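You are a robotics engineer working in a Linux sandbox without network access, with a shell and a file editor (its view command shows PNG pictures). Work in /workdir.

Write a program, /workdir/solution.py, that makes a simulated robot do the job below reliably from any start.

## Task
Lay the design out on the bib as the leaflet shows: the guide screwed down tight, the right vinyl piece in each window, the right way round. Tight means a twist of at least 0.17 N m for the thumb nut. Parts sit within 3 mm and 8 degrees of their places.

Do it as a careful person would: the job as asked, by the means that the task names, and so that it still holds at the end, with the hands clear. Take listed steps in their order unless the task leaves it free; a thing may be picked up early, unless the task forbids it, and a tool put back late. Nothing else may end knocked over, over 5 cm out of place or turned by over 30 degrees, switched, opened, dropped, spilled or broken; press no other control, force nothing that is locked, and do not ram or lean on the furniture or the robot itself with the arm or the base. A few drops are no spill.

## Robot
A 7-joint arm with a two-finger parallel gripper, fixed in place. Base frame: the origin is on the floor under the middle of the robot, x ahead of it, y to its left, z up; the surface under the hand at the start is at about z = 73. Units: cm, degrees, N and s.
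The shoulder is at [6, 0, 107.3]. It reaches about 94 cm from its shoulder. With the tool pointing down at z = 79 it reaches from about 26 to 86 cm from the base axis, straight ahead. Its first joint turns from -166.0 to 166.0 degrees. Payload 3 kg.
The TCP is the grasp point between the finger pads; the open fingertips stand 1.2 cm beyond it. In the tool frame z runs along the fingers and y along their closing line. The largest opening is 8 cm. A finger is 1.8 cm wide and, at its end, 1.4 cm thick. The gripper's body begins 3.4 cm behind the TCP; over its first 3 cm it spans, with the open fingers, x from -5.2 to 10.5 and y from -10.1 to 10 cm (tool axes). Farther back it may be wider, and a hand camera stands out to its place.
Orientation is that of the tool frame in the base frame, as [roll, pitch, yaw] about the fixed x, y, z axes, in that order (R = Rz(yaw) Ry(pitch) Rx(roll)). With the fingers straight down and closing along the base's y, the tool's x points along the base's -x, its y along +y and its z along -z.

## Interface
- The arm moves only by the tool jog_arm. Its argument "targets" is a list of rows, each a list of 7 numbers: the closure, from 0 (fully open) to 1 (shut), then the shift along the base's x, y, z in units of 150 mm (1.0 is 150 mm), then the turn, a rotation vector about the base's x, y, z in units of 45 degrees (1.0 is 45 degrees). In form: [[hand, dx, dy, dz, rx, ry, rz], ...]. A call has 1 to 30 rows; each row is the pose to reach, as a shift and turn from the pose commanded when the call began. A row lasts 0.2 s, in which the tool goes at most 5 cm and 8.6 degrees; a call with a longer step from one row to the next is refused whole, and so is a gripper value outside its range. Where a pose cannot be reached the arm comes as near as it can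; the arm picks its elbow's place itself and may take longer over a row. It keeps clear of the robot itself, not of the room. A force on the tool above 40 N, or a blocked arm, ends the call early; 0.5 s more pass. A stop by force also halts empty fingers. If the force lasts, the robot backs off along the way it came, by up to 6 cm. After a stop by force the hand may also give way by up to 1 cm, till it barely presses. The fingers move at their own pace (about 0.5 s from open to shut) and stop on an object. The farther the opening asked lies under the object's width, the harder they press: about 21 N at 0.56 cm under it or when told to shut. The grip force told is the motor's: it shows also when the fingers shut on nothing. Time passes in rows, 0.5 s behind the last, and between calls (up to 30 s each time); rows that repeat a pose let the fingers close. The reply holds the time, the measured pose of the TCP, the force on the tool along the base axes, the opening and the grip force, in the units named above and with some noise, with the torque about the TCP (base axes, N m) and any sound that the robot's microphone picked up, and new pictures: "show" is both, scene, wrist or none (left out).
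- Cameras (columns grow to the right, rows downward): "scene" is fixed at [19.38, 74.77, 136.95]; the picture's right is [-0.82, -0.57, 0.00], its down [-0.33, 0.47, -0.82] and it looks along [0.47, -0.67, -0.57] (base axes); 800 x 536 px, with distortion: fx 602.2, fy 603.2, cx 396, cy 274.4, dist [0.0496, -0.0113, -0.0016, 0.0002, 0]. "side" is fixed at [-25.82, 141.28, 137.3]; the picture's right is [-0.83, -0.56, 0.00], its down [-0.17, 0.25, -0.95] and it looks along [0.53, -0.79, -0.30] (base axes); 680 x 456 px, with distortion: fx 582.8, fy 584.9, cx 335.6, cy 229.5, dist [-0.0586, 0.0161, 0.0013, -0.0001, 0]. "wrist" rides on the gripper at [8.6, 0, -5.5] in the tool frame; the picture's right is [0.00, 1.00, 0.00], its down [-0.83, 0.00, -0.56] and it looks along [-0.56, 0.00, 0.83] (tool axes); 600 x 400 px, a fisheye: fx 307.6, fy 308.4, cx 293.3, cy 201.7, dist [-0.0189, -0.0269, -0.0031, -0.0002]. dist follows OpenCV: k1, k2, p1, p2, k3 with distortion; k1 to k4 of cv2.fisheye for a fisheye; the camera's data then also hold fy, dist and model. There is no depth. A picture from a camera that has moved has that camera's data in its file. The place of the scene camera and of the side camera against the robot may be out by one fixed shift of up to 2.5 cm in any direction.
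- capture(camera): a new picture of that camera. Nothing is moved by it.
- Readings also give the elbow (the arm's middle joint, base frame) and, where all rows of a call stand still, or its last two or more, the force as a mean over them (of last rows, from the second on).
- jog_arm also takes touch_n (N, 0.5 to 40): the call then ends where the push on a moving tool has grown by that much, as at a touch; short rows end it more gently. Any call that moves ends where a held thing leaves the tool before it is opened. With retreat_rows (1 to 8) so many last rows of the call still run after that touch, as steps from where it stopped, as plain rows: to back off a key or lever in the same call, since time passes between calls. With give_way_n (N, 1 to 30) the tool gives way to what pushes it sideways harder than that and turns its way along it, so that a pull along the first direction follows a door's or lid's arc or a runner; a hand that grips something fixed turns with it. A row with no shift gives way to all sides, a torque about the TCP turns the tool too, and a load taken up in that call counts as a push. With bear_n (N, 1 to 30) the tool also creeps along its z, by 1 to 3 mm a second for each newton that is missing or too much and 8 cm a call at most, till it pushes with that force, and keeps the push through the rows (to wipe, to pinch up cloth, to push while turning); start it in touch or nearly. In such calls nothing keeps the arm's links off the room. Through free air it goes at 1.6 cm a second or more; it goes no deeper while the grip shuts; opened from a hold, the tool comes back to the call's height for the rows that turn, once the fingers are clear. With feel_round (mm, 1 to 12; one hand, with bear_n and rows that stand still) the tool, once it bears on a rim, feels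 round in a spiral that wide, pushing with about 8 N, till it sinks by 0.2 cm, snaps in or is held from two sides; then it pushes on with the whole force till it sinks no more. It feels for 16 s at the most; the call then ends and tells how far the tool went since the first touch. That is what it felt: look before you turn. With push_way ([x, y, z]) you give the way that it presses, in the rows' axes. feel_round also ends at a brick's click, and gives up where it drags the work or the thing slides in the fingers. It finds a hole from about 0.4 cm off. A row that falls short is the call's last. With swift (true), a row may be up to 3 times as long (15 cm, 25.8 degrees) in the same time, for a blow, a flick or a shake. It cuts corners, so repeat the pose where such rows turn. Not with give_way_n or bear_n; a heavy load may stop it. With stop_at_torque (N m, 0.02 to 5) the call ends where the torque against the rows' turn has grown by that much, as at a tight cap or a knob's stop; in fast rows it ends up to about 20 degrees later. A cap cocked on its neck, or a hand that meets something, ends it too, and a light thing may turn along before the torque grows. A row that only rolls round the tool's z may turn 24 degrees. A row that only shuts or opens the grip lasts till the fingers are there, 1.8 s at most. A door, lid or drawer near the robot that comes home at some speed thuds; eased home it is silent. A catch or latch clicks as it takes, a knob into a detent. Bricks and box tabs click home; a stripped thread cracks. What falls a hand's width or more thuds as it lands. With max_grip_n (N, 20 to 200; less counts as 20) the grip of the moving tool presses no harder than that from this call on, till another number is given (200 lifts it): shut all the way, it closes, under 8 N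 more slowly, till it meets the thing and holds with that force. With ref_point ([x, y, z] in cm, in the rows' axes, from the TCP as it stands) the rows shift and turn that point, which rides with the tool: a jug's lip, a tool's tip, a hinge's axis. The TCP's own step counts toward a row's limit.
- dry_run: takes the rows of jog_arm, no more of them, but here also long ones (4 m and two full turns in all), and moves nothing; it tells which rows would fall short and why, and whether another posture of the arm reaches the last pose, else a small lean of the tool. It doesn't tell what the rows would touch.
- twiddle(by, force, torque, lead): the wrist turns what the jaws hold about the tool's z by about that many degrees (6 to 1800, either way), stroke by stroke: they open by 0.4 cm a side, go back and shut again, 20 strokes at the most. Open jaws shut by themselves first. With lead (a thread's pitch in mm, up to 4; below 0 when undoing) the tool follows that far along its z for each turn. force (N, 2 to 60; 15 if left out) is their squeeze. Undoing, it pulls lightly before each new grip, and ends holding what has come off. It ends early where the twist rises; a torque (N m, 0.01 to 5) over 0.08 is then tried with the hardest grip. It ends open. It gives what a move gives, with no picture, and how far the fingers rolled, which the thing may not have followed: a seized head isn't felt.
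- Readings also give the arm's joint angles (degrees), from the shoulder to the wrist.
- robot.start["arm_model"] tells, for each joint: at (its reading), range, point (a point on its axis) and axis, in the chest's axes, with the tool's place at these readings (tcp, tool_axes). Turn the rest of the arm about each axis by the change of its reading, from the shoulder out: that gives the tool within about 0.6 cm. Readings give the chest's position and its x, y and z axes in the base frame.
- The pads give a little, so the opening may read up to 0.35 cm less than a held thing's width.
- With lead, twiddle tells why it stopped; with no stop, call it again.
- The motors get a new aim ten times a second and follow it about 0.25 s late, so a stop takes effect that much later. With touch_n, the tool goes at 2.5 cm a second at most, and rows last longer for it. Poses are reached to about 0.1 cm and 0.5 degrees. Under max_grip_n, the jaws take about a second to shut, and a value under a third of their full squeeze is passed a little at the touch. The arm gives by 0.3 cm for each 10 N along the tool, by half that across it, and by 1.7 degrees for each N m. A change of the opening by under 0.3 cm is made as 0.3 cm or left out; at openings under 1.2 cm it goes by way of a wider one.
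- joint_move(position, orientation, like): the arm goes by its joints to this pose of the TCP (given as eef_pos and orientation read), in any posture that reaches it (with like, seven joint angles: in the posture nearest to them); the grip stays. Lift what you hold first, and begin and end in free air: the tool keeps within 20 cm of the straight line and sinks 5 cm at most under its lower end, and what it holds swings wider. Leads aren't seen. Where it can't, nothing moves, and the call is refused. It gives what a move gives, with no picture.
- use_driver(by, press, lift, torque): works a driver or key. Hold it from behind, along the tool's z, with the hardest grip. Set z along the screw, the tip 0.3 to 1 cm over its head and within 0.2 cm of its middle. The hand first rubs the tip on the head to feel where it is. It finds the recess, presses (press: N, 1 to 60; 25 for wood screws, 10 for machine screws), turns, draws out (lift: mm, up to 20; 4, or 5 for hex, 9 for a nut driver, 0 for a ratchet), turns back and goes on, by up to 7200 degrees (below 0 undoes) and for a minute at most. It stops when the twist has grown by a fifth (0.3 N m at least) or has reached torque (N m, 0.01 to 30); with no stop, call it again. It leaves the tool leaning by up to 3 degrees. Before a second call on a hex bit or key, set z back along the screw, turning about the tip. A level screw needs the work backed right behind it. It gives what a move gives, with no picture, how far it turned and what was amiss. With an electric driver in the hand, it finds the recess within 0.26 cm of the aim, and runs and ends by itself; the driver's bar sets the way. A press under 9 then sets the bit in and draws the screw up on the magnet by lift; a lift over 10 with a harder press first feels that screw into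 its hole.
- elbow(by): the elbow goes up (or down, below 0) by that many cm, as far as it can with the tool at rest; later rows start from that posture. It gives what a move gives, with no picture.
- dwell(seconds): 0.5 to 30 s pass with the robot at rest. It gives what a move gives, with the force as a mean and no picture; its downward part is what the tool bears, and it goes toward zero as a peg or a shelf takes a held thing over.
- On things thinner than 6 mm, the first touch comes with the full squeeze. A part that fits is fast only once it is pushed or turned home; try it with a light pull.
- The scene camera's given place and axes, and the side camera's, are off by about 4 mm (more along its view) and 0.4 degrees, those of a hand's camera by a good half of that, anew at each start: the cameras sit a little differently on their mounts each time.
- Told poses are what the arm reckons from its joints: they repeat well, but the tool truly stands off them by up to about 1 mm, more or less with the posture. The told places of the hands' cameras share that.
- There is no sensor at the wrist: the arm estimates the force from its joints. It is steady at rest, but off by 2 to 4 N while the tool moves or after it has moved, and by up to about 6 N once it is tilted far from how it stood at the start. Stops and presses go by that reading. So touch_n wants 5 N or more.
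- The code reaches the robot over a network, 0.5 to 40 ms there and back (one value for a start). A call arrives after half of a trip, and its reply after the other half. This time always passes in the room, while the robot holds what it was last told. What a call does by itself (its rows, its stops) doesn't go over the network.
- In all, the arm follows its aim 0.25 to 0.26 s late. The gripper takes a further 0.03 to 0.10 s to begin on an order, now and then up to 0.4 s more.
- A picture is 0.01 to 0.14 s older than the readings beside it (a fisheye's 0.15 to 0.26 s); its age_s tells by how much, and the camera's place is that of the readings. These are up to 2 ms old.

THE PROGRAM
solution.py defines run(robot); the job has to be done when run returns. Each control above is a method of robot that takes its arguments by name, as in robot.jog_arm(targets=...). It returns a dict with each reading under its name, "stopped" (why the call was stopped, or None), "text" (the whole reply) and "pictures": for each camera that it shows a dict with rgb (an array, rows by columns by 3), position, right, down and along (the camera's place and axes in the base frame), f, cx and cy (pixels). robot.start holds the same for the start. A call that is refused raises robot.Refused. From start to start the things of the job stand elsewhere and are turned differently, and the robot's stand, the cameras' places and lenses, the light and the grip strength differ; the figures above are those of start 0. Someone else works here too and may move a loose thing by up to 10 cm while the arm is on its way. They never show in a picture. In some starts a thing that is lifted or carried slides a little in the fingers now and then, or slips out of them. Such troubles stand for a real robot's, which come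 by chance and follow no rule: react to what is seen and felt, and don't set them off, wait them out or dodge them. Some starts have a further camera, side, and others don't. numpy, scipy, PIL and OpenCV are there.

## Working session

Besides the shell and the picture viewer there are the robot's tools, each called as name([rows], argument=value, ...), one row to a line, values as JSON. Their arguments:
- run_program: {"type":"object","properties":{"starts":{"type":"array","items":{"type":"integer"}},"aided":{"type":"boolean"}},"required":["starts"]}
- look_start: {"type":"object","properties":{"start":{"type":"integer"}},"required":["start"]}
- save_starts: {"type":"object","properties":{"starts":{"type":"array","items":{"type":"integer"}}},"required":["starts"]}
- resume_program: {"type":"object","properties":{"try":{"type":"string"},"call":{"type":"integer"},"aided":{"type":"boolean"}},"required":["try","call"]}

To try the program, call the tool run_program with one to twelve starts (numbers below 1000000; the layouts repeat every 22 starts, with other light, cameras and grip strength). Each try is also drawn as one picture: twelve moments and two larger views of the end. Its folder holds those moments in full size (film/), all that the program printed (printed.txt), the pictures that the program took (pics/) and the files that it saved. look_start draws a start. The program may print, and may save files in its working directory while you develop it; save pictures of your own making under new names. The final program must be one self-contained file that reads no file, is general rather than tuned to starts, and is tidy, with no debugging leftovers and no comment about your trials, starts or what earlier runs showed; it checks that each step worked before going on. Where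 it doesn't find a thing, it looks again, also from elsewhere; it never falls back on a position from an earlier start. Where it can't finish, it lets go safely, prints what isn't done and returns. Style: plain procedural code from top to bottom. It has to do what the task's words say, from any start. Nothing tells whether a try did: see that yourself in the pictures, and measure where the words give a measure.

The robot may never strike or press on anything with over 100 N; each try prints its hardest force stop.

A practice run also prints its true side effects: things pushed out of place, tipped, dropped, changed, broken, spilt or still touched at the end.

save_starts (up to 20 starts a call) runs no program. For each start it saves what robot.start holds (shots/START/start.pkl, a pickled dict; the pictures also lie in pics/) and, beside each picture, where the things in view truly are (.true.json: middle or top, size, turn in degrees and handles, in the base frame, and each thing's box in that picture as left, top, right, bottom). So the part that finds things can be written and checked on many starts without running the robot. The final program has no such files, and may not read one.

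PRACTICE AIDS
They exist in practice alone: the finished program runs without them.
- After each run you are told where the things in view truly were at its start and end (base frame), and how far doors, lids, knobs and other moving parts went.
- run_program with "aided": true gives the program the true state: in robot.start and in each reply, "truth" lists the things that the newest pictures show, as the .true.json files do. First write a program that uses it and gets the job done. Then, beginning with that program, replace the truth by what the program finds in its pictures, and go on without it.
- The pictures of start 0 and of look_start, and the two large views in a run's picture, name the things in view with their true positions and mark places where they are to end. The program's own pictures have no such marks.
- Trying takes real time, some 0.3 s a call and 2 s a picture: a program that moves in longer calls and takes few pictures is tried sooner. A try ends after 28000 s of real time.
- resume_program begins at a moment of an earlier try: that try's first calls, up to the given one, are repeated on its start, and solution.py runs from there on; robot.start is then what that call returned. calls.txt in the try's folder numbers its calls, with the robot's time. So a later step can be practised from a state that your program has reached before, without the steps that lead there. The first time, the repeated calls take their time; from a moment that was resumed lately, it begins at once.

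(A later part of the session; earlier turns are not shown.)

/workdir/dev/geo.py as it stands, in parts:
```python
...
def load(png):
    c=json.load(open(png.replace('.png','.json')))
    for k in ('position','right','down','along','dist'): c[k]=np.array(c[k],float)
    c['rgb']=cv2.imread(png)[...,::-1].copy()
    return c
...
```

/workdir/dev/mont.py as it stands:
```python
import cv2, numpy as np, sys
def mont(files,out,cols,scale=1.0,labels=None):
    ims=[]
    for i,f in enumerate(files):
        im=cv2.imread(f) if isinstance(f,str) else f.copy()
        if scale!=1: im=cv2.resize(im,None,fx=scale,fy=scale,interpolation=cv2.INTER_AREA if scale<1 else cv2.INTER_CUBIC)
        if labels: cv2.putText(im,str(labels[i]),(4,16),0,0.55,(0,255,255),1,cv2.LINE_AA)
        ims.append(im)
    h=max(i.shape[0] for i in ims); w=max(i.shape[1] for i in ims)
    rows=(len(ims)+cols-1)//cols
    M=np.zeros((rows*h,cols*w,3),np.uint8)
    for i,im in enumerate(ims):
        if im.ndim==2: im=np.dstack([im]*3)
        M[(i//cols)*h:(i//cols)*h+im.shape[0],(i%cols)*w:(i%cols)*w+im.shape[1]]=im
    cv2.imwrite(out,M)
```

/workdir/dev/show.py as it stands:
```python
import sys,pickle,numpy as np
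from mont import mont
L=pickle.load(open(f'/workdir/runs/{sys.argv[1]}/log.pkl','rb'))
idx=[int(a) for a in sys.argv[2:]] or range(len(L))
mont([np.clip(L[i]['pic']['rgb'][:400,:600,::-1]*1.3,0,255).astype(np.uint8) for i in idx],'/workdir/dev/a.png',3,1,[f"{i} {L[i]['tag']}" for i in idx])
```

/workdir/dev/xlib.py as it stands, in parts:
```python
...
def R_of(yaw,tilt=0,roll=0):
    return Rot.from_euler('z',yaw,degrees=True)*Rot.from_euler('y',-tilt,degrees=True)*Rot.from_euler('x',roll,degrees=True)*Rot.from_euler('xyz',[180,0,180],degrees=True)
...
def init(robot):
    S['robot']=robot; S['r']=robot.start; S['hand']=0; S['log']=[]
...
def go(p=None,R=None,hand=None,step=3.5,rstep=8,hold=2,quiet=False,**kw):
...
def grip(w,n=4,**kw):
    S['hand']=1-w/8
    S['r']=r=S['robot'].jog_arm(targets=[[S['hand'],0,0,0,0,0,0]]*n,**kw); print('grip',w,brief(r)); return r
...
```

View /workdir/start0/pics/000_scene.png

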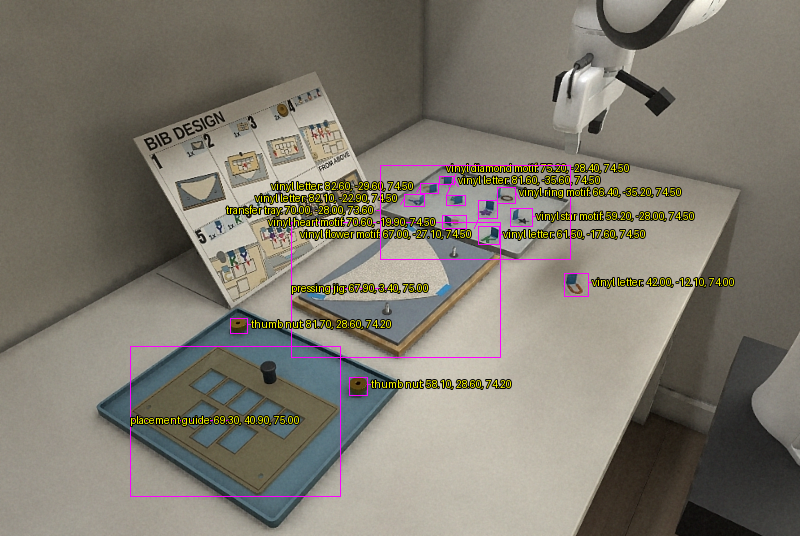

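```bash
cd /workdir/dev; python -c "
import pickle
for run in ('006_start0','006_start15','005_start0','007_start0','008_start0','011_start0'):
    L=pickle.load(open(f'../runs/{run}/log.pkl','rb'))
    print(run,len(L))
    print([(i,l['tag'],l['read']['eef_pos'],l['read']['orientation']) for i,l in enumerate(L) if l['tag']=='scan'])
    print([(i,l['tag']) for i,l in enumerate(L) if l['tag']!='scan'])
"; cat x2.py | head -60
```

```text
006_start0 55
[(47, 'scan', [39.97, -34.93, 99.99], [180.0, -15.1, 179.9]), (48, 'scan', [62.0, -35.02, 99.99], [180.0, -15.1, 179.9]), (49, 'scan', [39.97, -5.05, 100.02], [180.0, -15.1, 179.9]), (50, 'scan', [62.05, -5.0, 100.02], [179.8, -14.8, -180.0]), (51, 'scan', [39.97, 25.01, 100.04], [179.9, -14.7, -179.6]), (52, 'scan', [62.02, 25.02, 99.93], [-179.7, -15.3, 179.9]), (53, 'scan', [39.98, 50.04, 100.05], [179.9, -15.0, 179.9]), (54, 'scan', [62.03, 49.9, 99.94], [179.9, -15.0, 179.9])]
[(0, 'guide'), (1, 'guide'), (2, 'guide'), (3, 'guide'), (4, 'guide'), (5, 'guide'), (6, 'guide'), (7, 'guide'), (8, 'guide'), (9, 'guide'), (10, 'guide'), (11, 'guide'), (12, 'guide'), (13, 'guide'), (14, 'jig'), (15, 'jig'), (16, 'jig'), (17, 'jig'), (18, 'jig'), (19, 'jig'), (20, 'jig'), (21, 'jig'), (22, 'jig'), (23, 'jig'), (24, 'jig'), (25, 'jig'), (26, 'piece 42.0 -12.1 -134 73.0'), (27, 'piece 42.0 -12.1 -134 73.0'), (28, 'piece 42.0 -12.1 -134 73.0'), (29, 'piece 59.2 -28.0 -98 73.5'), (30, 'piece 59.2 -28.0 -98 73.5'), (31, 'piece 59.2 -28.0 -98 73.5'), (32, 'piece 61.5 -17.6 168 73.5'), (33, 'piece 61.5 -17.6 168 73.5'), (34, 'piece 61.5 -17.6 168 73.5'), (35, 'piece 66.4 -35.2 -85 73.5'), (36, 'piece 66.4 -35.2 -85 73.5'), (37, 'piece 66.4 -35.2 -85 73.5'), (38, 'piece 67.0 -27.1 -177 73.5'), (39, 'piece 67.0 -27.1 -177 73.5'), (40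, 'piece 67.0 -27.1 -177 73.5'), (41, 'piece 70.6 -19.9 -15 73.5'), (42, 'piece 70.6 -19.9 -15 73.5'), (43, 'piece 70.6 -19.9 -15 73.5'), (44, 'piece 75.2 -28.4 53 73.5'), (45, 'piece 75.2 -28.4 53 73.5'), (46, 'piece 75.2 -28.4 53 73.5')]
006_start15 60
[(52, 'scan', [39.92, -35.05, 99.93], [-179.7, -15.2, 180.0]), (53, 'scan', [62.0, -35.02, 100.0], [179.9, -14.9, -180.0]), (54, 'scan', [40.01, -5.04, 100.01], [180.0, -14.9, -180.0]), (55, 'scan', [62.02, -4.99, 100.01], [179.9, -15.0, -180.0]), (56, 'scan', [40.0, 24.99, 100.07], [180.0, -15.0, -180.0]), (57, 'scan', [62.02, 25.04, 99.91], [180.0, -15.0, -180.0]), (58, 'scan', [39.96, 49.97, 100.08], [-179.9, -15.0, -180.0]), (59, 'scan', [61.98, 49.9, 99.92], [180.0, -15.1, -180.0])]
[(0, 'guide'), (1, 'guide'), (2, 'guide'), (3, 'guide'), (4, 'guide'), (5, 'guide'), (6, 'guide'), (7, 'guide'), (8, 'guide'), (9, 'guide'), (10, 'guide'), (11, 'guide'), (12, 'guide'), (13, 'guide'), (14, 'jig'), (15, 'jig'), (16, 'jig'), (17, 'jig'), (18, 'jig'), (19, 'jig'), (20, 'jig'), (21, 'jig'), (22, 'jig'), (23, 'jig'), (24, 'jig'), (25, 'jig'), (26, 'piece 45.4 -30.0 -129 73.0'), (27, 'piece 45.4 -30.0 -129 73.0'), (28, 'piece 45.4 -30.0 -129 73.0'), (29, 'piece 59.2 -30.2 -87 73.5'), (30, 'piece 59.2 -30.2 -87 73.5'), (31, 'piece 59.2 -30.2 -87 73.5'), (32, 'piece 59.2 -23.0 -98 73.5'), (33, 'piece 59.2 -23.0 -98 73.5'), (34, 'piece 59.2 -23.0 -98 73.5'), (35, 'piece 65.5 -19.4 103 73.5'), (36, 'piece 65.5 -19.4 103 73.5'), (37, 'piece 65.5 -19.4 103 73.5'), (38, 'piece 66.4 -30.2 -85 73.5'), (39, 'piece 66.4 -30.2 -85 73.5'), (40, 'piece 66.4 -30.2 -85 73.5'), (41, 'piece 72.7 -24.3 86 73.5'), (42, 'piece 72.7 -24.3 86 73.5'), (43, 'piece 72.7 -24.3 86 73.5'), (44, 'piece 73.6 -30.2 -80 73.5'), (45, 'piece 73.6 -30.2 -80 73.5'),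 (46, 'piece 73.6 -30.2 -80 73.5'), (47, 'piece 74.7 -13.7 131 73.5'), (48, 'piece 74.7 -13.7 131 73.5'), (49, 'piece 74.7 -13.7 131 73.5'), (50, 'piece 82.3 -17.3 -134 73.5'), (51, 'piece 82.3 -17.3 -134 73.5')]
005_start0 21
[]
[(0, 'stud'), (1, 'stud'), (2, 'stud'), (3, 'stud'), (4, 'nut'), (5, 'nut'), (6, 'knob'), (7, 'knob'), (8, 'U'), (9, 'U'), (10, 'U'), (11, 'w8'), (12, 'w4'), (13, 'w2'), (14, 'w1'), (15, 'w0'), (16, ''), (17, ''), (18, ''), (19, ''), (20, '')]
007_start0 17
[]
[(0, ''), (1, ''), (2, ''), (3, ''), (4, ''), (5, ''), (6, ''), (7, ''), (8, ''), (9, ''), (10, ''), (11, ''), (12, ''), (13, ''), (14, ''), (15, ''), (16, '')]
008_start0 12
[]
[(0, ''), (1, ''), (2, ''), (3, ''), (4, ''), (5, ''), (6, ''), (7, ''), (8, ''), (9, ''), (10, ''), (11, '')]
011_start0 10
[]
[(0, ''), (1, ''), (2, ''), (3, ''), (4, ''), (5, ''), (6, ''), (7, ''), (8, ''), (9, '')]
def run(robot):
    init(robot)
    T=robot.start['truth']
    G=np.array(truth(robot.start,'placement')[0]['centre']);G[2]=73.8
    J=np.array(truth(robot.start,'pressing')[0]['centre']);J[2]=75
    go([60,30,95],R_of(0))
    for d,yaw,tilt in ((24,30,-20),(18,30,0),(14,30,0),(16,-20,0),(16,-60,0),(16,-60,-15),(15,75,0),(22,75,-10),(15,120,0),(20,120,-15),(16,165,0),(16,200,0),(20,200,-20),(18,110,15),(18,30,20)):
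        view(G+[-2,-2,0],d,yaw,tilt,'guide')
    go([62,10,95],R_of(0))
    for d,yaw,tilt in ((28,0,-15),(22,0,-10),(18,0,0),(20,-45,0),(20,-90,0),(26,-90,-15),(20,45,0),(20,90,0),(26,90,-15),(20,135,0),(20,180,0),(26,180,-20)):
        view(J+[-1,0,0],d,yaw,tilt,'jig')
    go([62,0,95],R_of(90))
    go([55,-15,90],R_of(0))
    for t in sorted([t for t in T if 'vinyl' in t['name']],key=lambda t:t['centre'][0]):
        c=np.array(t['centre']); c[2]=t['foot_top_z'][0]
        for yaw,tilt,d in ((-80,0,13),(-20,-5,12.5),(50,0,13)):
            view(c,d,yaw,tilt,'piece %.1f %.1f %.0f %.1f'%(c[0],c[1],t['yaw'],c[2]))
    go([60,-28,92],R_of(0))
    for y in (-35,-5,25,50):
        for x in (40,62):
            look([x,y,100],R_of(0,-15),tag='scan')
```

```bash
cd /workdir/dev; python show.py 006_start0 47 48 49 50 51 52 53 54 16; cp a.png b.png; python show.py 006_start15 26 27 29 35 38 41 44 47 50
```

```text
(no output)
```

View /workdir/dev/b.png

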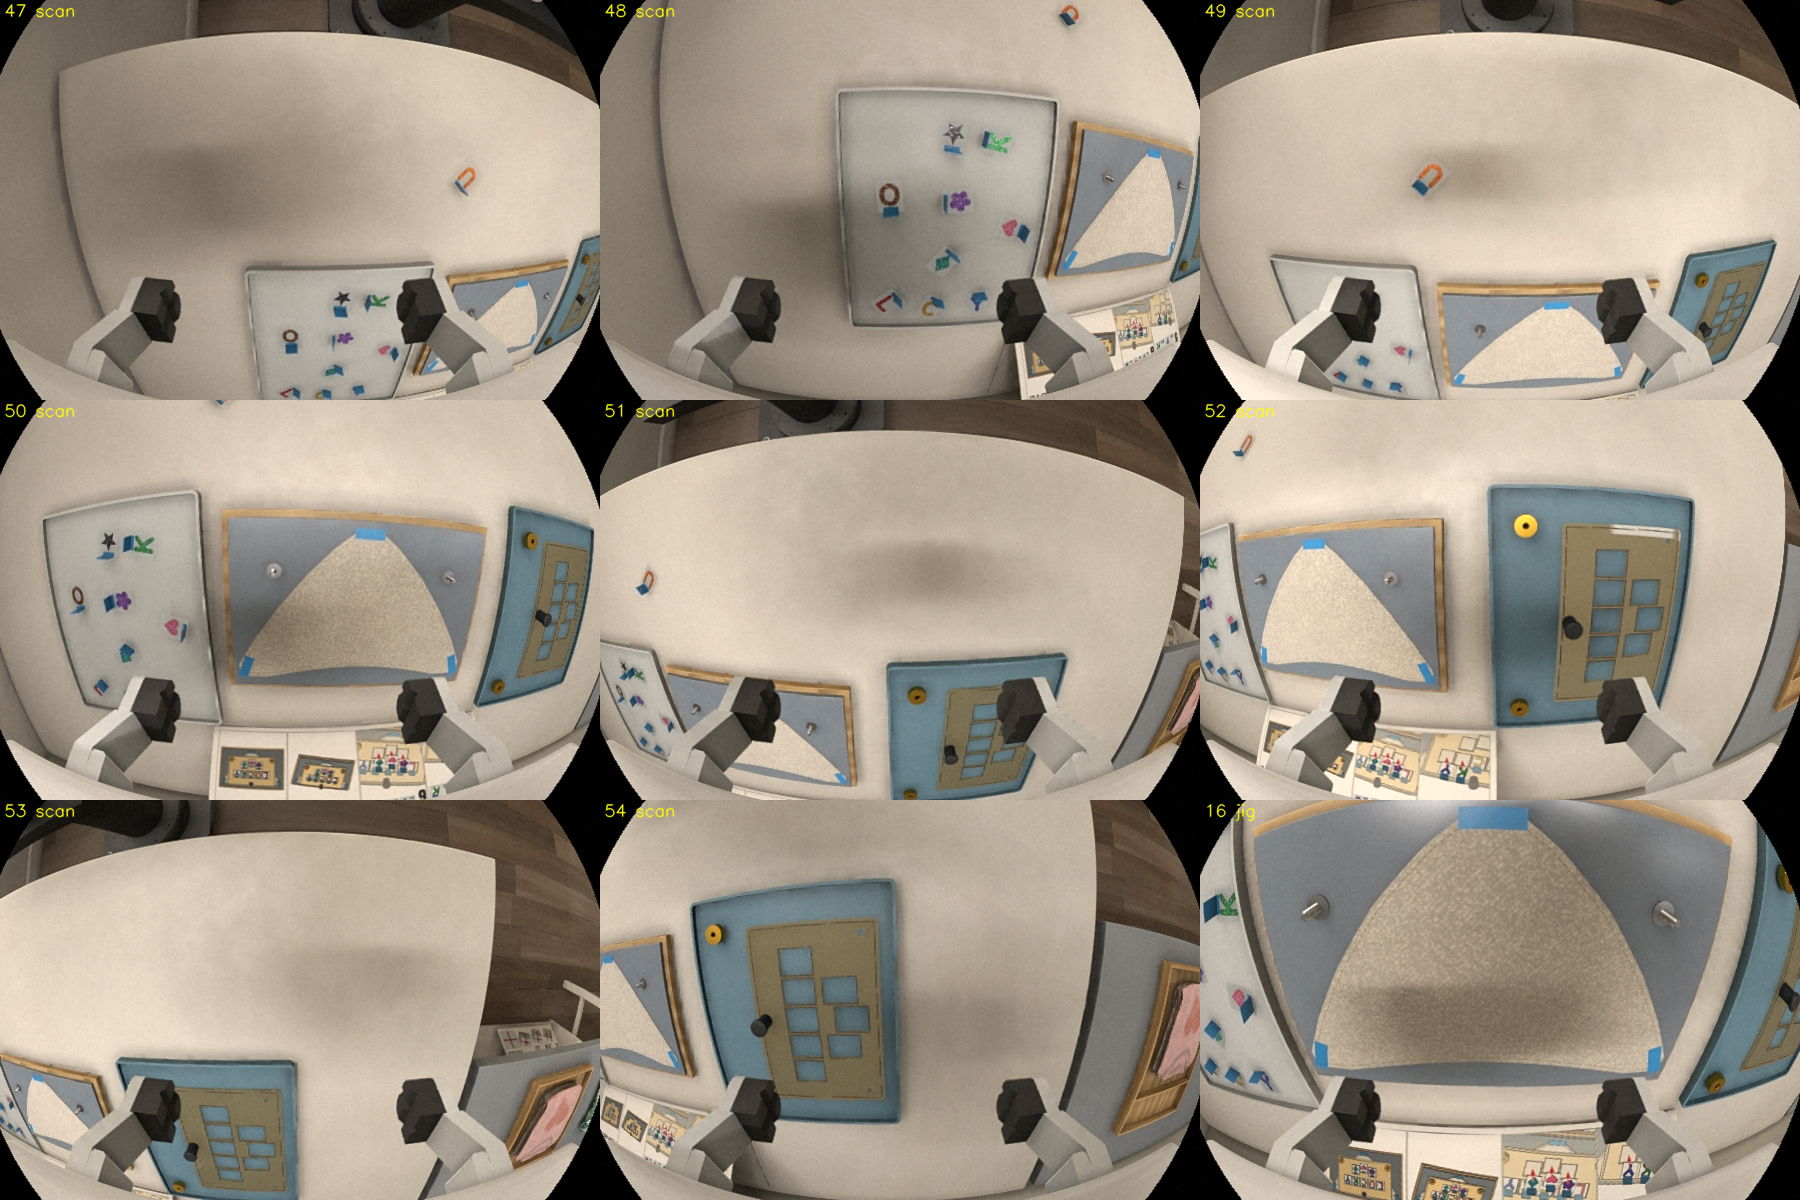

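View /workdir/dev/a.png

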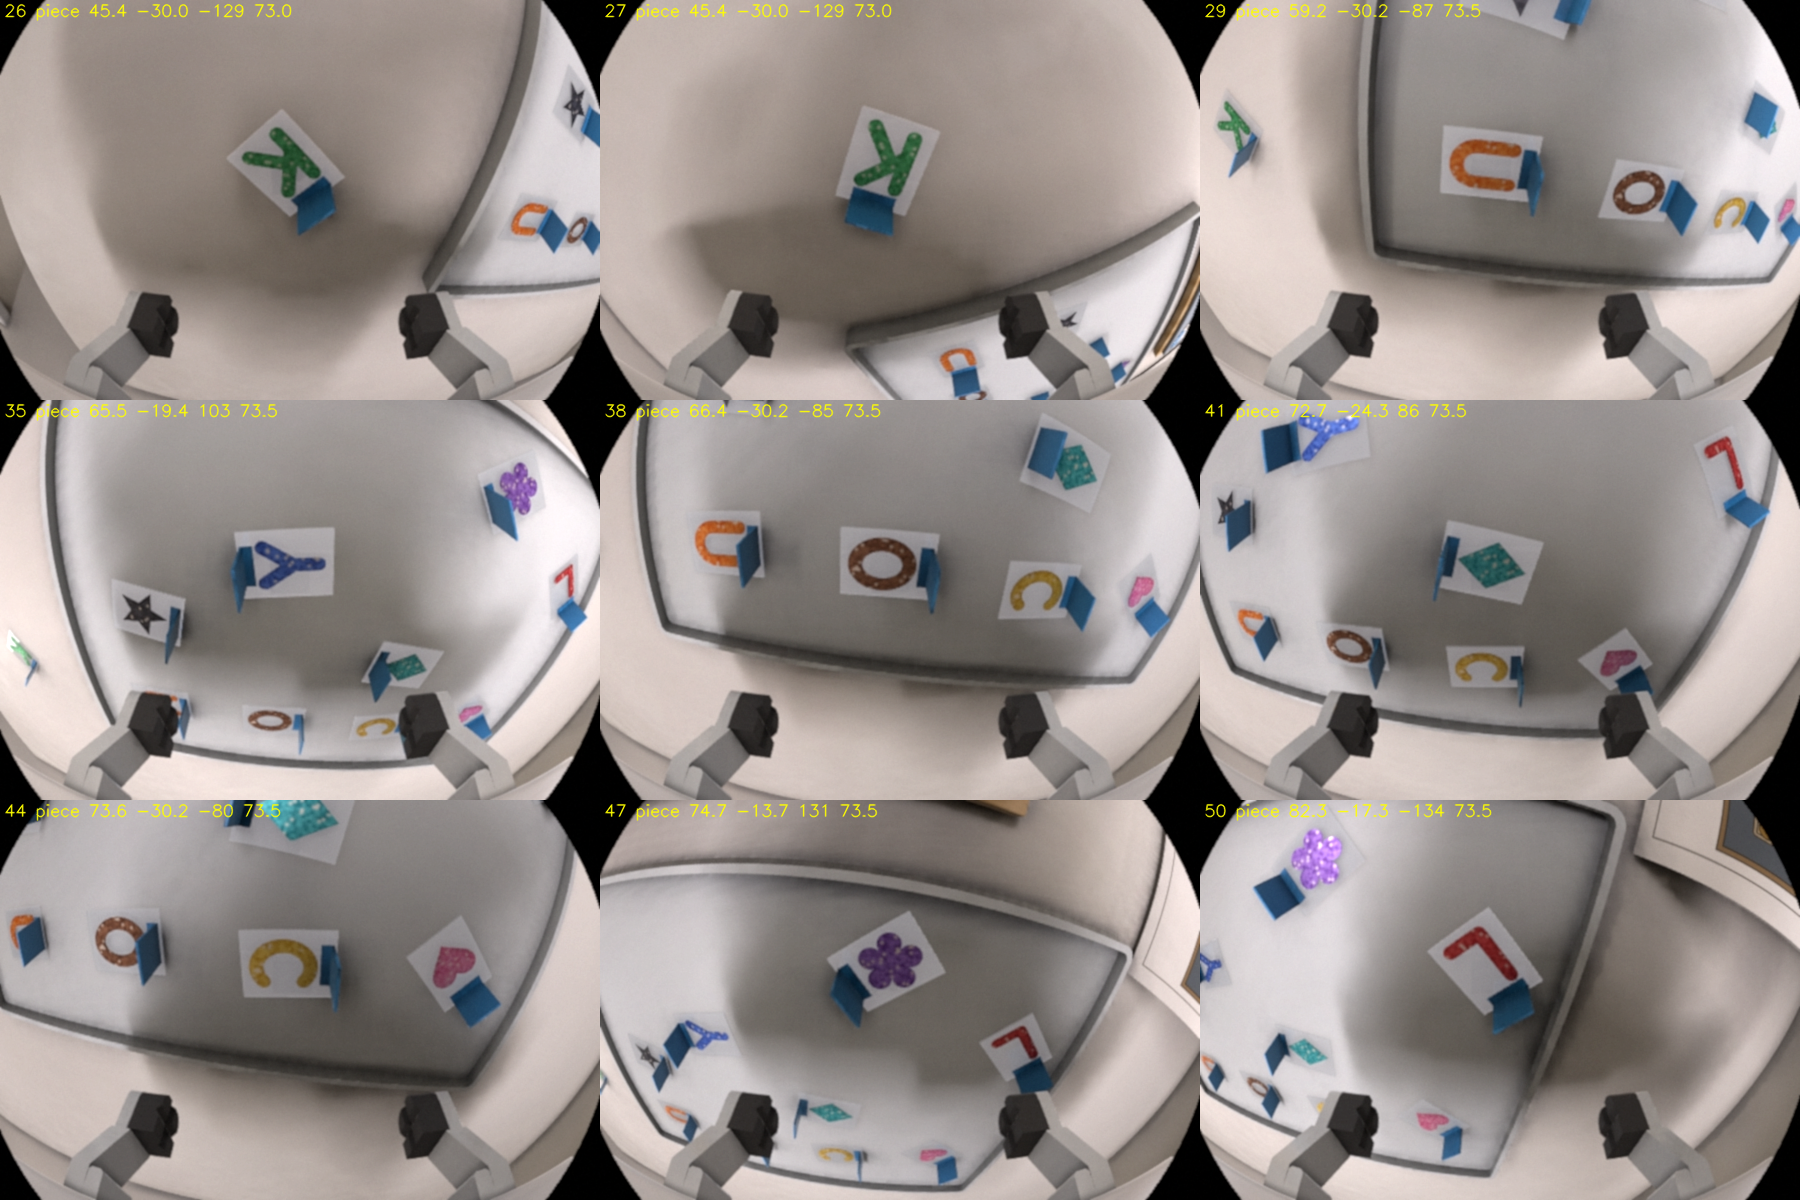

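```bash
cd /workdir/dev; python - <<'E'
import pickle,numpy as np,cv2
from mont import mont
def g(run,i):
    L=pickle.load(open(f'../runs/{run}/log.pkl','rb')); return np.clip(L[i]['pic']['rgb'][:400,:600,::-1]*1.3,0,255).astype(np.uint8)
S=[('006_start15',15),('006_start15',20),('006_start15',24),('007_start0',4),('007_start0',9),('008_start0',3),('011_start0',0),('011_start0',2),('011_start0',5)]
mont([g(*s) for s in S],'a.png',3,1,[str(s) for s in S])
E
```

```text
(no output)
```

View /workdir/dev/a.png

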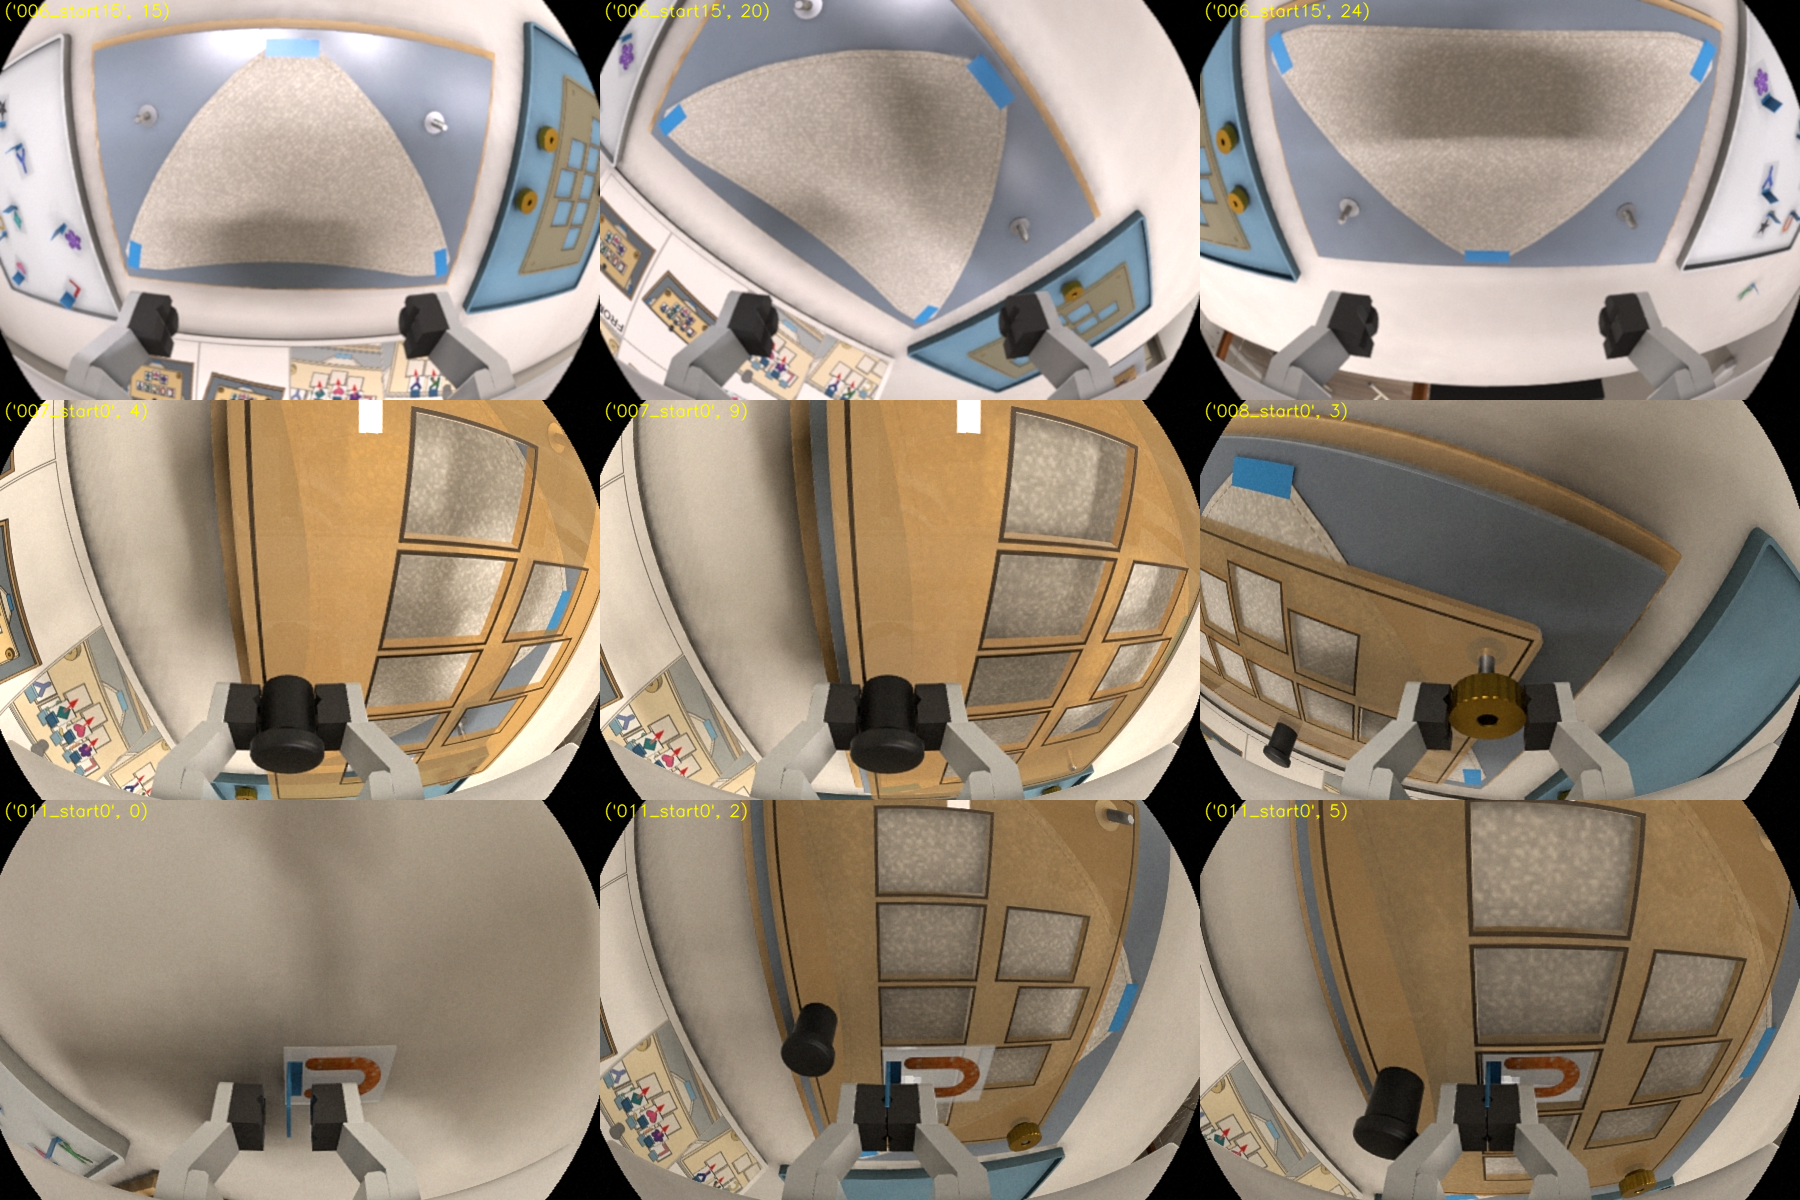

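```bash
cd /workdir; cat > dev/x8.py <<'E'
def run(robot):
    init(robot)
    go([70,3,88],R_of(88),quiet=True)
    r=grip(0,n=6)
    out=[]
    def step(d,rv=(0,0,0),n=3):
        S['r']=r=robot.jog_arm(targets=[[1,*[float(v)/15 for v in d],*[float(v)/45 for v in rv]]]*n)
        return np.r_[r['eef_pos'],r['orientation']]
    for name,d in (('y+',(0,.02,0)),('y-',(0,-.02,0)),('x+',(.02,0,0)),('x-',(-.02,0,0)),('z-',(0,0,-.02)),('z+',(0,0,.02))):
        p0=step((0,0,0)); rows=[step(d)-p0 for k in range(8)]
        k=int(np.argmax(np.abs(d)))
        print(name,[round(float(v[k]),2) for v in rows],'last',rows[-1].round(2))
    for sg in (1,-1):
        p0=step((0,0,0)); rows=[step((0,0,0),(0,0,.15*sg))-p0 for k in range(8)]
        print('yaw',[round(float(v[5]),2) for v in rows],'last',rows[-1].round(2))
    p0=step((0,0,0))
    for k in range(4): print('rest',(step((0,0,0))-p0).round(2))
    rng=np.random.default_rng(0)
    for k in range(10):
        d=rng.normal(size=3)*1.5
        a=step(d,n=4)-p0-d; b=step(-d,n=4)-p0
        print(d.round(1),a.round(2),b.round(2))
    print('FORCE',r['finger_force'],r['grip_width'],[k for k in robot.start], robot.start['text'][:600])
E
cat dev/xlib.py dev/x8.py > solution.py
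```

```text
(no output)
```

run_program(starts=[0])

```text
start 0: the program crashed; ended at 93 s after 80 calls; force stops 0; side effects: none; picture: runs/012_start0/film.png
truly, at the start (base frame, cm): pressing jig middle [67.9, 3.4, 75.0], turned -91.0 degrees; vinyl letter middle [61.5, -17.6, 74.5], turned 168.0 degrees; vinyl letter middle [42.0, -12.1, 74.0], turned -134.0 degrees; vinyl heart motif middle [70.6, -19.9, 74.5], turned -15.0 degrees; vinyl letter middle [82.1, -22.9, 74.5], turned 95.0 degrees; vinyl letter middle [81.6, -35.6, 74.5], turned 39.0 degrees; vinyl diamond motif middle [75.2, -28.4, 74.5], turned 53.0 degrees; vinyl letter middle [82.6, -29.6, 74.5], turned 63.0 degrees; vinyl flower motif middle [67.0, -27.1, 74.5], turned -177.0 degrees; placement guide middle [69.3, 40.9, 75.0], turned -179.0 degrees; thumb nut middle [58.1, 28.6, 74.2], turned 43.0 degrees; thumb nut middle [81.7, 28.6, 74.2], turned -94.0 degrees; vinyl star motif middle [59.2, -28.0, 74.5], turned -98.0 degrees; transfer tray middle [70.0, -28.0, 73.6], turned -90.0 degrees; vinyl ring motif middle [66.4, -35.2, 74.5], turned -85.0 degrees
truly, at the end (base frame, cm): pressing jig middle [67.9, 3.4, 75.0], turned -91.0 degrees; vinyl letter middle [61.5, -17.6, 74.5], turned 168.0 degrees; vinyl letter middle [42.0, -12.1, 74.0], turned -134.0 degrees; vinyl heart motif middle [70.6, -19.9, 74.5], turned -15.0 degrees; vinyl letter middle [82.1, -22.9, 74.5], turned 95.0 degrees; vinyl letter middle [81.6, -35.6, 74.5], turned 39.0 degrees; vinyl diamond motif middle [75.2, -28.4, 74.5], turned 53.0 degrees; vinyl letter middle [82.6, -29.6, 74.5], turned 63.0 degrees; vinyl flower motif middle [67.0, -27.1, 74.5], turned -177.0 degrees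; placement guide middle [69.3, 40.9, 75.0], turned -179.0 degrees; thumb nut middle [58.1, 28.6, 74.2], turned 43.0 degrees; thumb nut middle [81.7, 28.6, 74.2], turned -94.0 degrees; bib design leaflet middle [96.5, 4.5, 86.3], turned -90.0 degrees; transfer tray middle [70.0, -28.0, 73.6], turned -90.0 degrees; vinyl star motif middle [59.2, -28.0, 74.5], turned -98.0 degrees; guide tray middle [69.4, 37.8, 73.6], turned -89.0 degrees
grip 0 eef_pos: [70.01, 2.97, 88.03] | orientation: [179.9, 0.1, -91.9] | mean force: [-1.63, -0.72, -0.05] | moment: [0.16, 0.01, 0.01] | grip_width: 0.0 | finger_force: 16.1
y+ [0.0, 0.0, 0.0, 0.1, 0.1, 0.11, 0.14, 0.14] last [ 0.04  0.14 -0.01  0.    0.    0.  ]
y- [0.0, 0.0, 0.0, -0.03, -0.03, -0.03, -0.12, -0.11] last [-0.04 -0.11  0.03  0.    0.    0.  ]
x+ [0.0, 0.0, 0.0, 0.0, 0.08, 0.08, 0.14, 0.14] last [ 0.14 -0.04 -0.02  0.    0.    0.  ]
x- [0.0, 0.0, 0.0, 0.0, -0.09, -0.09, -0.09, -0.09] last [-0.09  0.   -0.01  0.    0.    0.  ]
z- [0.0, -0.05, -0.04, -0.04, -0.16, -0.15, -0.15, -0.16] last [-0.02  0.05 -0.16  0.    0.    0.  ]
z+ [0.0, 0.01, 0.0, 0.01, 0.0, 0.13, 0.13, 0.13] last [ 0.01 -0.01  0.13  0.    0.    0.  ]
yaw [0.0, 0.0, 0.5, 0.5, 0.5, 1.0, 1.0, 1.0] last [0. 0. 0. 0. 0. 1.]
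yaw [0.0, 0.0, 0.0, -0.5, -0.5, -0.5, -1.0, -1.0] last [ 0.  0.  0.  0.  0. -1.]
rest [0. 0. 0. 0. 0. 0.]
rest [0. 0. 0. 0. 0. 0.]
rest [0. 0. 0. 0. 0. 0.]
rest [0. 0. 0. 0. 0. 0.]
Traceback (most recent call last):
  File "solution.py", line 86, in run
    a=step(d,n=4)-p0-d; b=step(-d,n=4)-p0
      ~~~~~~~~~~~~~~^~
ValueError: operands could not be broadcast together with shapes (6,) (3,)
```

```bash
cd /workdir; cat > dev/x8.py <<'E'
def run(robot):
    init(robot)
    go([70,3,88],R_of(88),quiet=True)
    r=grip(0,n=6)
    def rows(L):
        S['r']=r=robot.jog_arm(targets=[[1,*[float(v)/15 for v in d[:3]],*[float(v)/45 for v in d[3:]]] for d in L])
        return np.r_[r['eef_pos'],(Rot.from_euler('xyz',r['orientation'],degrees=True)*R_of(88).inv()).as_rotvec(degrees=True)]
    z=np.array([0,0,1,0,0,0.])
    p0=rows([z*.3,z*0,z*0])
    rng=np.random.default_rng(0)
    for mode in (0,.2,.3,.5,.8):
        E=[]
        for k in range(8):
            d=rng.normal(size=6)*np.array([1,1,1,1,1,2])*(1 if k<4 else .05)
            a=rows([d+z*mode,d+z*mode,d,d])-p0-d; b=rows([-d+z*mode,-d+z*mode,-d,-d])-p0
            E+=[a,b]
        E=np.array(E); print(mode,E.mean(0).round(3),E.std(0).round(3),abs(E).max(0).round(2))
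    print('FORCE',r['finger_force'],r['grip_width'],[k for k in robot.start])
E
cat dev/xlib.py dev/x8.py > solution.py
```

```text
(no output)
```

run_program(starts=[0], aided=true)

```text
start 0: the program ran to its end; ended at 112 s after 83 calls; force stops 0; side effects: none; picture: runs/013_start0/film.png
truly, at the start (base frame, cm): pressing jig middle [67.9, 3.4, 75.0], turned -91.0 degrees; vinyl letter middle [61.5, -17.6, 74.5], turned 168.0 degrees; vinyl letter middle [42.0, -12.1, 74.0], turned -134.0 degrees; vinyl heart motif middle [70.6, -19.9, 74.5], turned -15.0 degrees; vinyl letter middle [82.1, -22.9, 74.5], turned 95.0 degrees; vinyl letter middle [81.6, -35.6, 74.5], turned 39.0 degrees; vinyl diamond motif middle [75.2, -28.4, 74.5], turned 53.0 degrees; vinyl letter middle [82.6, -29.6, 74.5], turned 63.0 degrees; vinyl flower motif middle [67.0, -27.1, 74.5], turned -177.0 degrees; placement guide middle [69.3, 40.9, 75.0], turned -179.0 degrees; thumb nut middle [58.1, 28.6, 74.2], turned 43.0 degrees; thumb nut middle [81.7, 28.6, 74.2], turned -94.0 degrees; vinyl star motif middle [59.2, -28.0, 74.5], turned -98.0 degrees; transfer tray middle [70.0, -28.0, 73.6], turned -90.0 degrees; vinyl ring motif middle [66.4, -35.2, 74.5], turned -85.0 degrees
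truly, at the end (base frame, cm): pressing jig middle [67.9, 3.4, 75.0], turned -91.0 degrees; vinyl letter middle [61.5, -17.6, 74.5], turned 168.0 degrees; vinyl letter middle [42.0, -12.1, 74.0], turned -134.0 degrees; vinyl heart motif middle [70.6, -19.9, 74.5], turned -15.0 degrees; vinyl letter middle [82.1, -22.9, 74.5], turned 95.0 degrees; vinyl letter middle [81.6, -35.6, 74.5], turned 39.0 degrees; vinyl diamond motif middle [75.2, -28.4, 74.5], turned 53.0 degrees; vinyl letter middle [82.6, -29.6, 74.5], turned 63.0 degrees; vinyl flower motif middle [67.0, -27.1, 74.5], turned -177.0 degrees; placement guide middle [69.3, 40.9, 75.0], turned -179.0 degrees; thumb nut middle [58.1, 28.6, 74.2], turned 43.0 degrees; thumb nut middle [81.7, 28.6, 74.2], turned -94.0 degrees; bib design leaflet middle [96.5, 4.5, 86.3], turned -90.0 degrees; transfer tray middle [70.0, -28.0, 73.6], turned -90.0 degrees; vinyl star motif middle [59.2, -28.0, 74.5], turned -98.0 degrees; guide tray middle [69.4, 37.8, 73.6], turned -89.0 degrees
grip 0 eef_pos: [70.01, 2.97, 88.03] | orientation: [179.9, 0.1, -91.9] | mean force: [-1.63, -0.72, -0.05] | moment: [0.16, 0.01, 0.01] | grip_width: 0.0 | finger_force: 16.1
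0 [-0.007  0.03   0.049 -0.122 -0.109 -0.067] [0.024 0.015 0.019 0.076 0.068 0.086] [0.06 0.06 0.09 0.23 0.34 0.22]
0.2 [-0.015  0.015  0.031 -0.188 -0.09  -0.144] [0.035 0.023 0.025 0.143 0.062 0.138] [0.07 0.05 0.08 0.37 0.26 0.37]
0.3 [-0.017  0.008  0.044  0.042 -0.229  0.015] [0.033 0.027 0.031 0.086 0.111 0.101] [0.09 0.06 0.1  0.16 0.37 0.18]
0.5 [-0.02   0.027  0.051 -0.113 -0.108 -0.066] [0.023 0.025 0.018 0.137 0.075 0.197] [0.05 0.07 0.08 0.25 0.3  0.4 ]
0.8 [-0.012  0.023  0.04  -0.204 -0.078 -0.063] [0.024 0.03  0.032 0.148 0.133 0.094] [0.08 0.06 0.09 0.45 0.4  0.26]
FORCE 16.1 0.0 ['stopped', 'text', 'clock', 'eef_pos', 'orientation', 'ft_force', 'moment', 'grip_width', 'finger_force', 'joint angles', 'elbow', 'chest position', 'chest axes', 'truth', 'pictures', 'arm_model']
```

```bash
cd /workdir; cat > dev/x8.py <<'E'
def run(robot):
    init(robot)
    go([70,3,80],R_of(88),quiet=True)
    r=grip(0,n=6)
    C=np.zeros(6)
    def rows(L,**kw):
        S['r']=r=robot.jog_arm(targets=[[1,*[float(v)/15 for v in d[:3]],*[float(v)/45 for v in d[3:]]] for d in L],**kw)
        C[:]+=L[-1]
        e=np.r_[np.array(r['eef_pos'])-[70,3,80],(Rot.from_euler('xyz',r['orientation'],degrees=True)*R_of(88).inv()).as_rotvec(degrees=True)]-C
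        print(C[:3].round(2),e[:3].round(2),e[3:].round(1),r['joint angles'],r['clock'])
    np.set_printoptions(suppress=True,linewidth=200)
    z=np.array([0,0,1,0,0,0.])
    for s in (.12,.3,1):
        print('step',s)
        for k in range(4):
            rows([z*s]); rows([-z*s])
    print('slow')
    for k in range(3):
        rows([z*.1*j for j in range(1,11)]); rows([-z*.1*j for j in range(1,11)])
    print('touch')
    for k in range(3):
        rows([z],touch_n=10); rows([-z],touch_n=10)
    print('down')
    for k in range(8): rows([-z*.11])
    print('FORCE',r['finger_force'],r['grip_width'])
E
cat dev/xlib.py dev/x8.py > solution.py
```

```text
(no output)
```

run_program(starts=[0], aided=true)

```text
start 0: the program ran to its end; ended at 49 s after 46 calls; force stops 0; side effects: none; picture: runs/014_start0/film.png
truly, at the start (base frame, cm): pressing jig middle [67.9, 3.4, 75.0], turned -91.0 degrees; vinyl letter middle [61.5, -17.6, 74.5], turned 168.0 degrees; vinyl letter middle [42.0, -12.1, 74.0], turned -134.0 degrees; vinyl heart motif middle [70.6, -19.9, 74.5], turned -15.0 degrees; vinyl letter middle [82.1, -22.9, 74.5], turned 95.0 degrees; vinyl letter middle [81.6, -35.6, 74.5], turned 39.0 degrees; vinyl diamond motif middle [75.2, -28.4, 74.5], turned 53.0 degrees; vinyl letter middle [82.6, -29.6, 74.5], turned 63.0 degrees; vinyl flower motif middle [67.0, -27.1, 74.5], turned -177.0 degrees; placement guide middle [69.3, 40.9, 75.0], turned -179.0 degrees; thumb nut middle [58.1, 28.6, 74.2], turned 43.0 degrees; thumb nut middle [81.7, 28.6, 74.2], turned -94.0 degrees; vinyl star motif middle [59.2, -28.0, 74.5], turned -98.0 degrees; transfer tray middle [70.0, -28.0, 73.6], turned -90.0 degrees; vinyl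 ring motif middle [66.4, -35.2, 74.5], turned -85.0 degrees
truly, at the end (base frame, cm): pressing jig middle [67.9, 3.4, 75.0], turned -91.0 degrees; vinyl letter middle [61.5, -17.6, 74.5], turned 168.0 degrees; vinyl letter middle [42.0, -12.1, 74.0], turned -134.0 degrees; vinyl heart motif middle [70.6, -19.9, 74.5], turned -15.0 degrees; vinyl letter middle [82.1, -22.9, 74.5], turned 95.0 degrees; vinyl letter middle [81.6, -35.6, 74.5], turned 39.0 degrees; vinyl diamond motif middle [75.2, -28.4, 74.5], turned 53.0 degrees; vinyl letter middle [82.6, -29.6, 74.5], turned 63.0 degrees; vinyl flower motif middle [67.0, -27.1, 74.5], turned -177.0 degrees; placement guide middle [69.3, 40.9, 75.0], turned -179.0 degrees; thumb nut middle [58.1, 28.6, 74.2], turned 43.0 degrees; thumb nut middle [81.7, 28.6, 74.2], turned -94.0 degrees; bib design leaflet middle [96.5, 4.5, 86.3], turned -90.0 degrees; transfer tray middle [70.0, -28.0, 73.6], turned -90.0 degrees; vinyl star motif middle [59.2, -28.0, 74.5], turned -98.0 degrees; guide tray middle [69.4, 37.8, 73.6], turned -89.0 degrees
.7] 19.0
[0. 0. 0.] [-0.05  0.01  0.01] [-0.1  0.1 -0. ] [3.5, 38.3, -0.8, 105.8, 0.7, 36.0, -85.7] 19.7
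[0. 0. 1.] [-0.04  0.    0.01] [-0.1  0.1 -0. ] [3.5, 37.1, -0.8, 106.0, 0.6, 37.0, -85.6] 20.6
[0. 0. 0.] [-0.01  0.01  0.04] [-0.1  0.1 -0. ] [3.4, 38.3, -0.7, 105.7, 0.6, 36.1, -85.6] 21.3
[0. 0. 1.] [-0.04 -0.02 -0.06] [-0.1  0.1 -0. ] [3.4, 37.2, -0.7, 106.0, 0.5, 36.9, -85.5] 22.1
[0. 0. 0.] [-0.01  0.01 -0.02] [-0.1  0.1 -0. ] [3.3, 38.4, -0.6, 105.7, 0.4, 36.1, -85.5] 22.8
slow
[0. 0. 1.] [-0.03  0.02  0.01] [-0.1  0.1 -0. ] [3.3, 37.1, -0.6, 106.0, 0.4, 37.0, -85.5] 25.3
[0. 0. 0.] [-0.05 -0.01 -0.02] [-0.1  0.1 -0. ] [3.2, 38.3, -0.5, 105.8, 0.3, 36.0, -85.5] 27.8
[0. 0. 1.] [ 0.   -0.02  0.01] [-0.1  0.1 -0. ] [3.1, 37.2, -0.5, 106.0, 0.3, 37.0, -85.4] 30.4
[0. 0. 0.] [ 0.   -0.03 -0.01] [-0.1  0.1 -0. ] [3.1, 38.4, -0.4, 105.7, 0.2, 36.1, -85.4] 32.9
[0. 0. 1.] [ 0.02  0.01 -0.02] [-0.1  0.1 -0. ] [3.1, 37.2, -0.4, 105.9, 0.2, 37.0, -85.3] 35.4
[0. 0. 0.] [ 0.03 -0.03  0.06] [-0.1  0.1 -0. ] [4.2, 38.4, -1.5, 105.6, 1.4, 36.2, -86.2] 37.9
touch
[0. 0. 1.] [ 0.05 -0.02  0.02] [-0.1  0.1 -0. ] [4.1, 37.2, -1.5, 105.9, 1.3, 37.0, -86.1] 38.8
[0. 0. 0.] [ 0.02 -0.01  0.02] [-0.1  0.1 -0. ] [4.1, 38.4, -1.4, 105.7, 1.3, 36.1, -86.1] 39.8
[0. 0. 1.] [ 0.   -0.01  0.  ] [-0.1  0.1 -0. ] [4.0, 37.2, -1.4, 106.0, 1.2, 37.0, -86.0] 40.7
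[0. 0. 0.] [-0.01 -0.03 -0.05] [-0.1  0.1 -0. ] [4.0, 38.4, -1.3, 105.7, 1.2, 36.0, -86.0] 41.6
[0. 0. 1.] [-0.03 -0.03 -0.02] [-0.1  0.1 -0. ] [3.9, 37.2, -1.3, 106.0, 1.1, 36.9, -86.0] 42.5
[0. 0. 0.] [-0.04 -0.02 -0.01] [-0.1  0.1 -0. ] [3.9, 38.3, -1.2, 105.8, 1.1, 36.0, -85.9] 43.5
down
[ 0.    0.   -0.11] [ 0.   -0.01  0.02] [-0.1  0.1 -0. ] [3.9, 38.5, -1.2, 105.6, 1.1, 36.0, -85.9] 44.2
[ 0.    0.   -0.22] [-0.02 -0.01  0.  ] [-0.1  0.1 -0. ] [3.8, 38.6, -1.2, 105.6, 1.1, 35.9, -85.9] 44.9
[ 0.    0.   -0.33] [0.01 0.   0.02] [-0.1  0.1 -0. ] [3.8, 38.8, -1.2, 105.5, 1.1, 35.8, -85.9] 45.6
[ 0.    0.   -0.44] [0.   0.02 0.01] [-0.1  0.1 -0. ] [3.8, 38.9, -1.2, 105.5, 1.1, 35.7, -85.9] 46.3
[ 0.    0.   -0.55] [ 0.01 -0.01  0.02] [-0.1  0.1 -0. ] [3.8, 39.0, -1.2, 105.5, 1.1, 35.6, -85.9] 47.1
[ 0.    0.   -0.66] [0.01 0.   0.01] [-0.1  0.1 -0. ] [3.8, 39.2, -1.2, 105.4, 1.1, 35.6, -85.9] 47.8
[ 0.    0.   -0.77] [0.   0.   0.02] [-0.1  0.1 -0. ] [3.8, 39.3, -1.1, 105.4, 1.0, 35.5, -85.9] 48.5
[ 0.    0.   -0.88] [-0.01 -0.01  0.03] [-0.1  0.1 -0. ] [3.8, 39.4, -1.1, 105.4, 1.0, 35.3, -85.9] 49.2
FORCE 16.1 0.0
```

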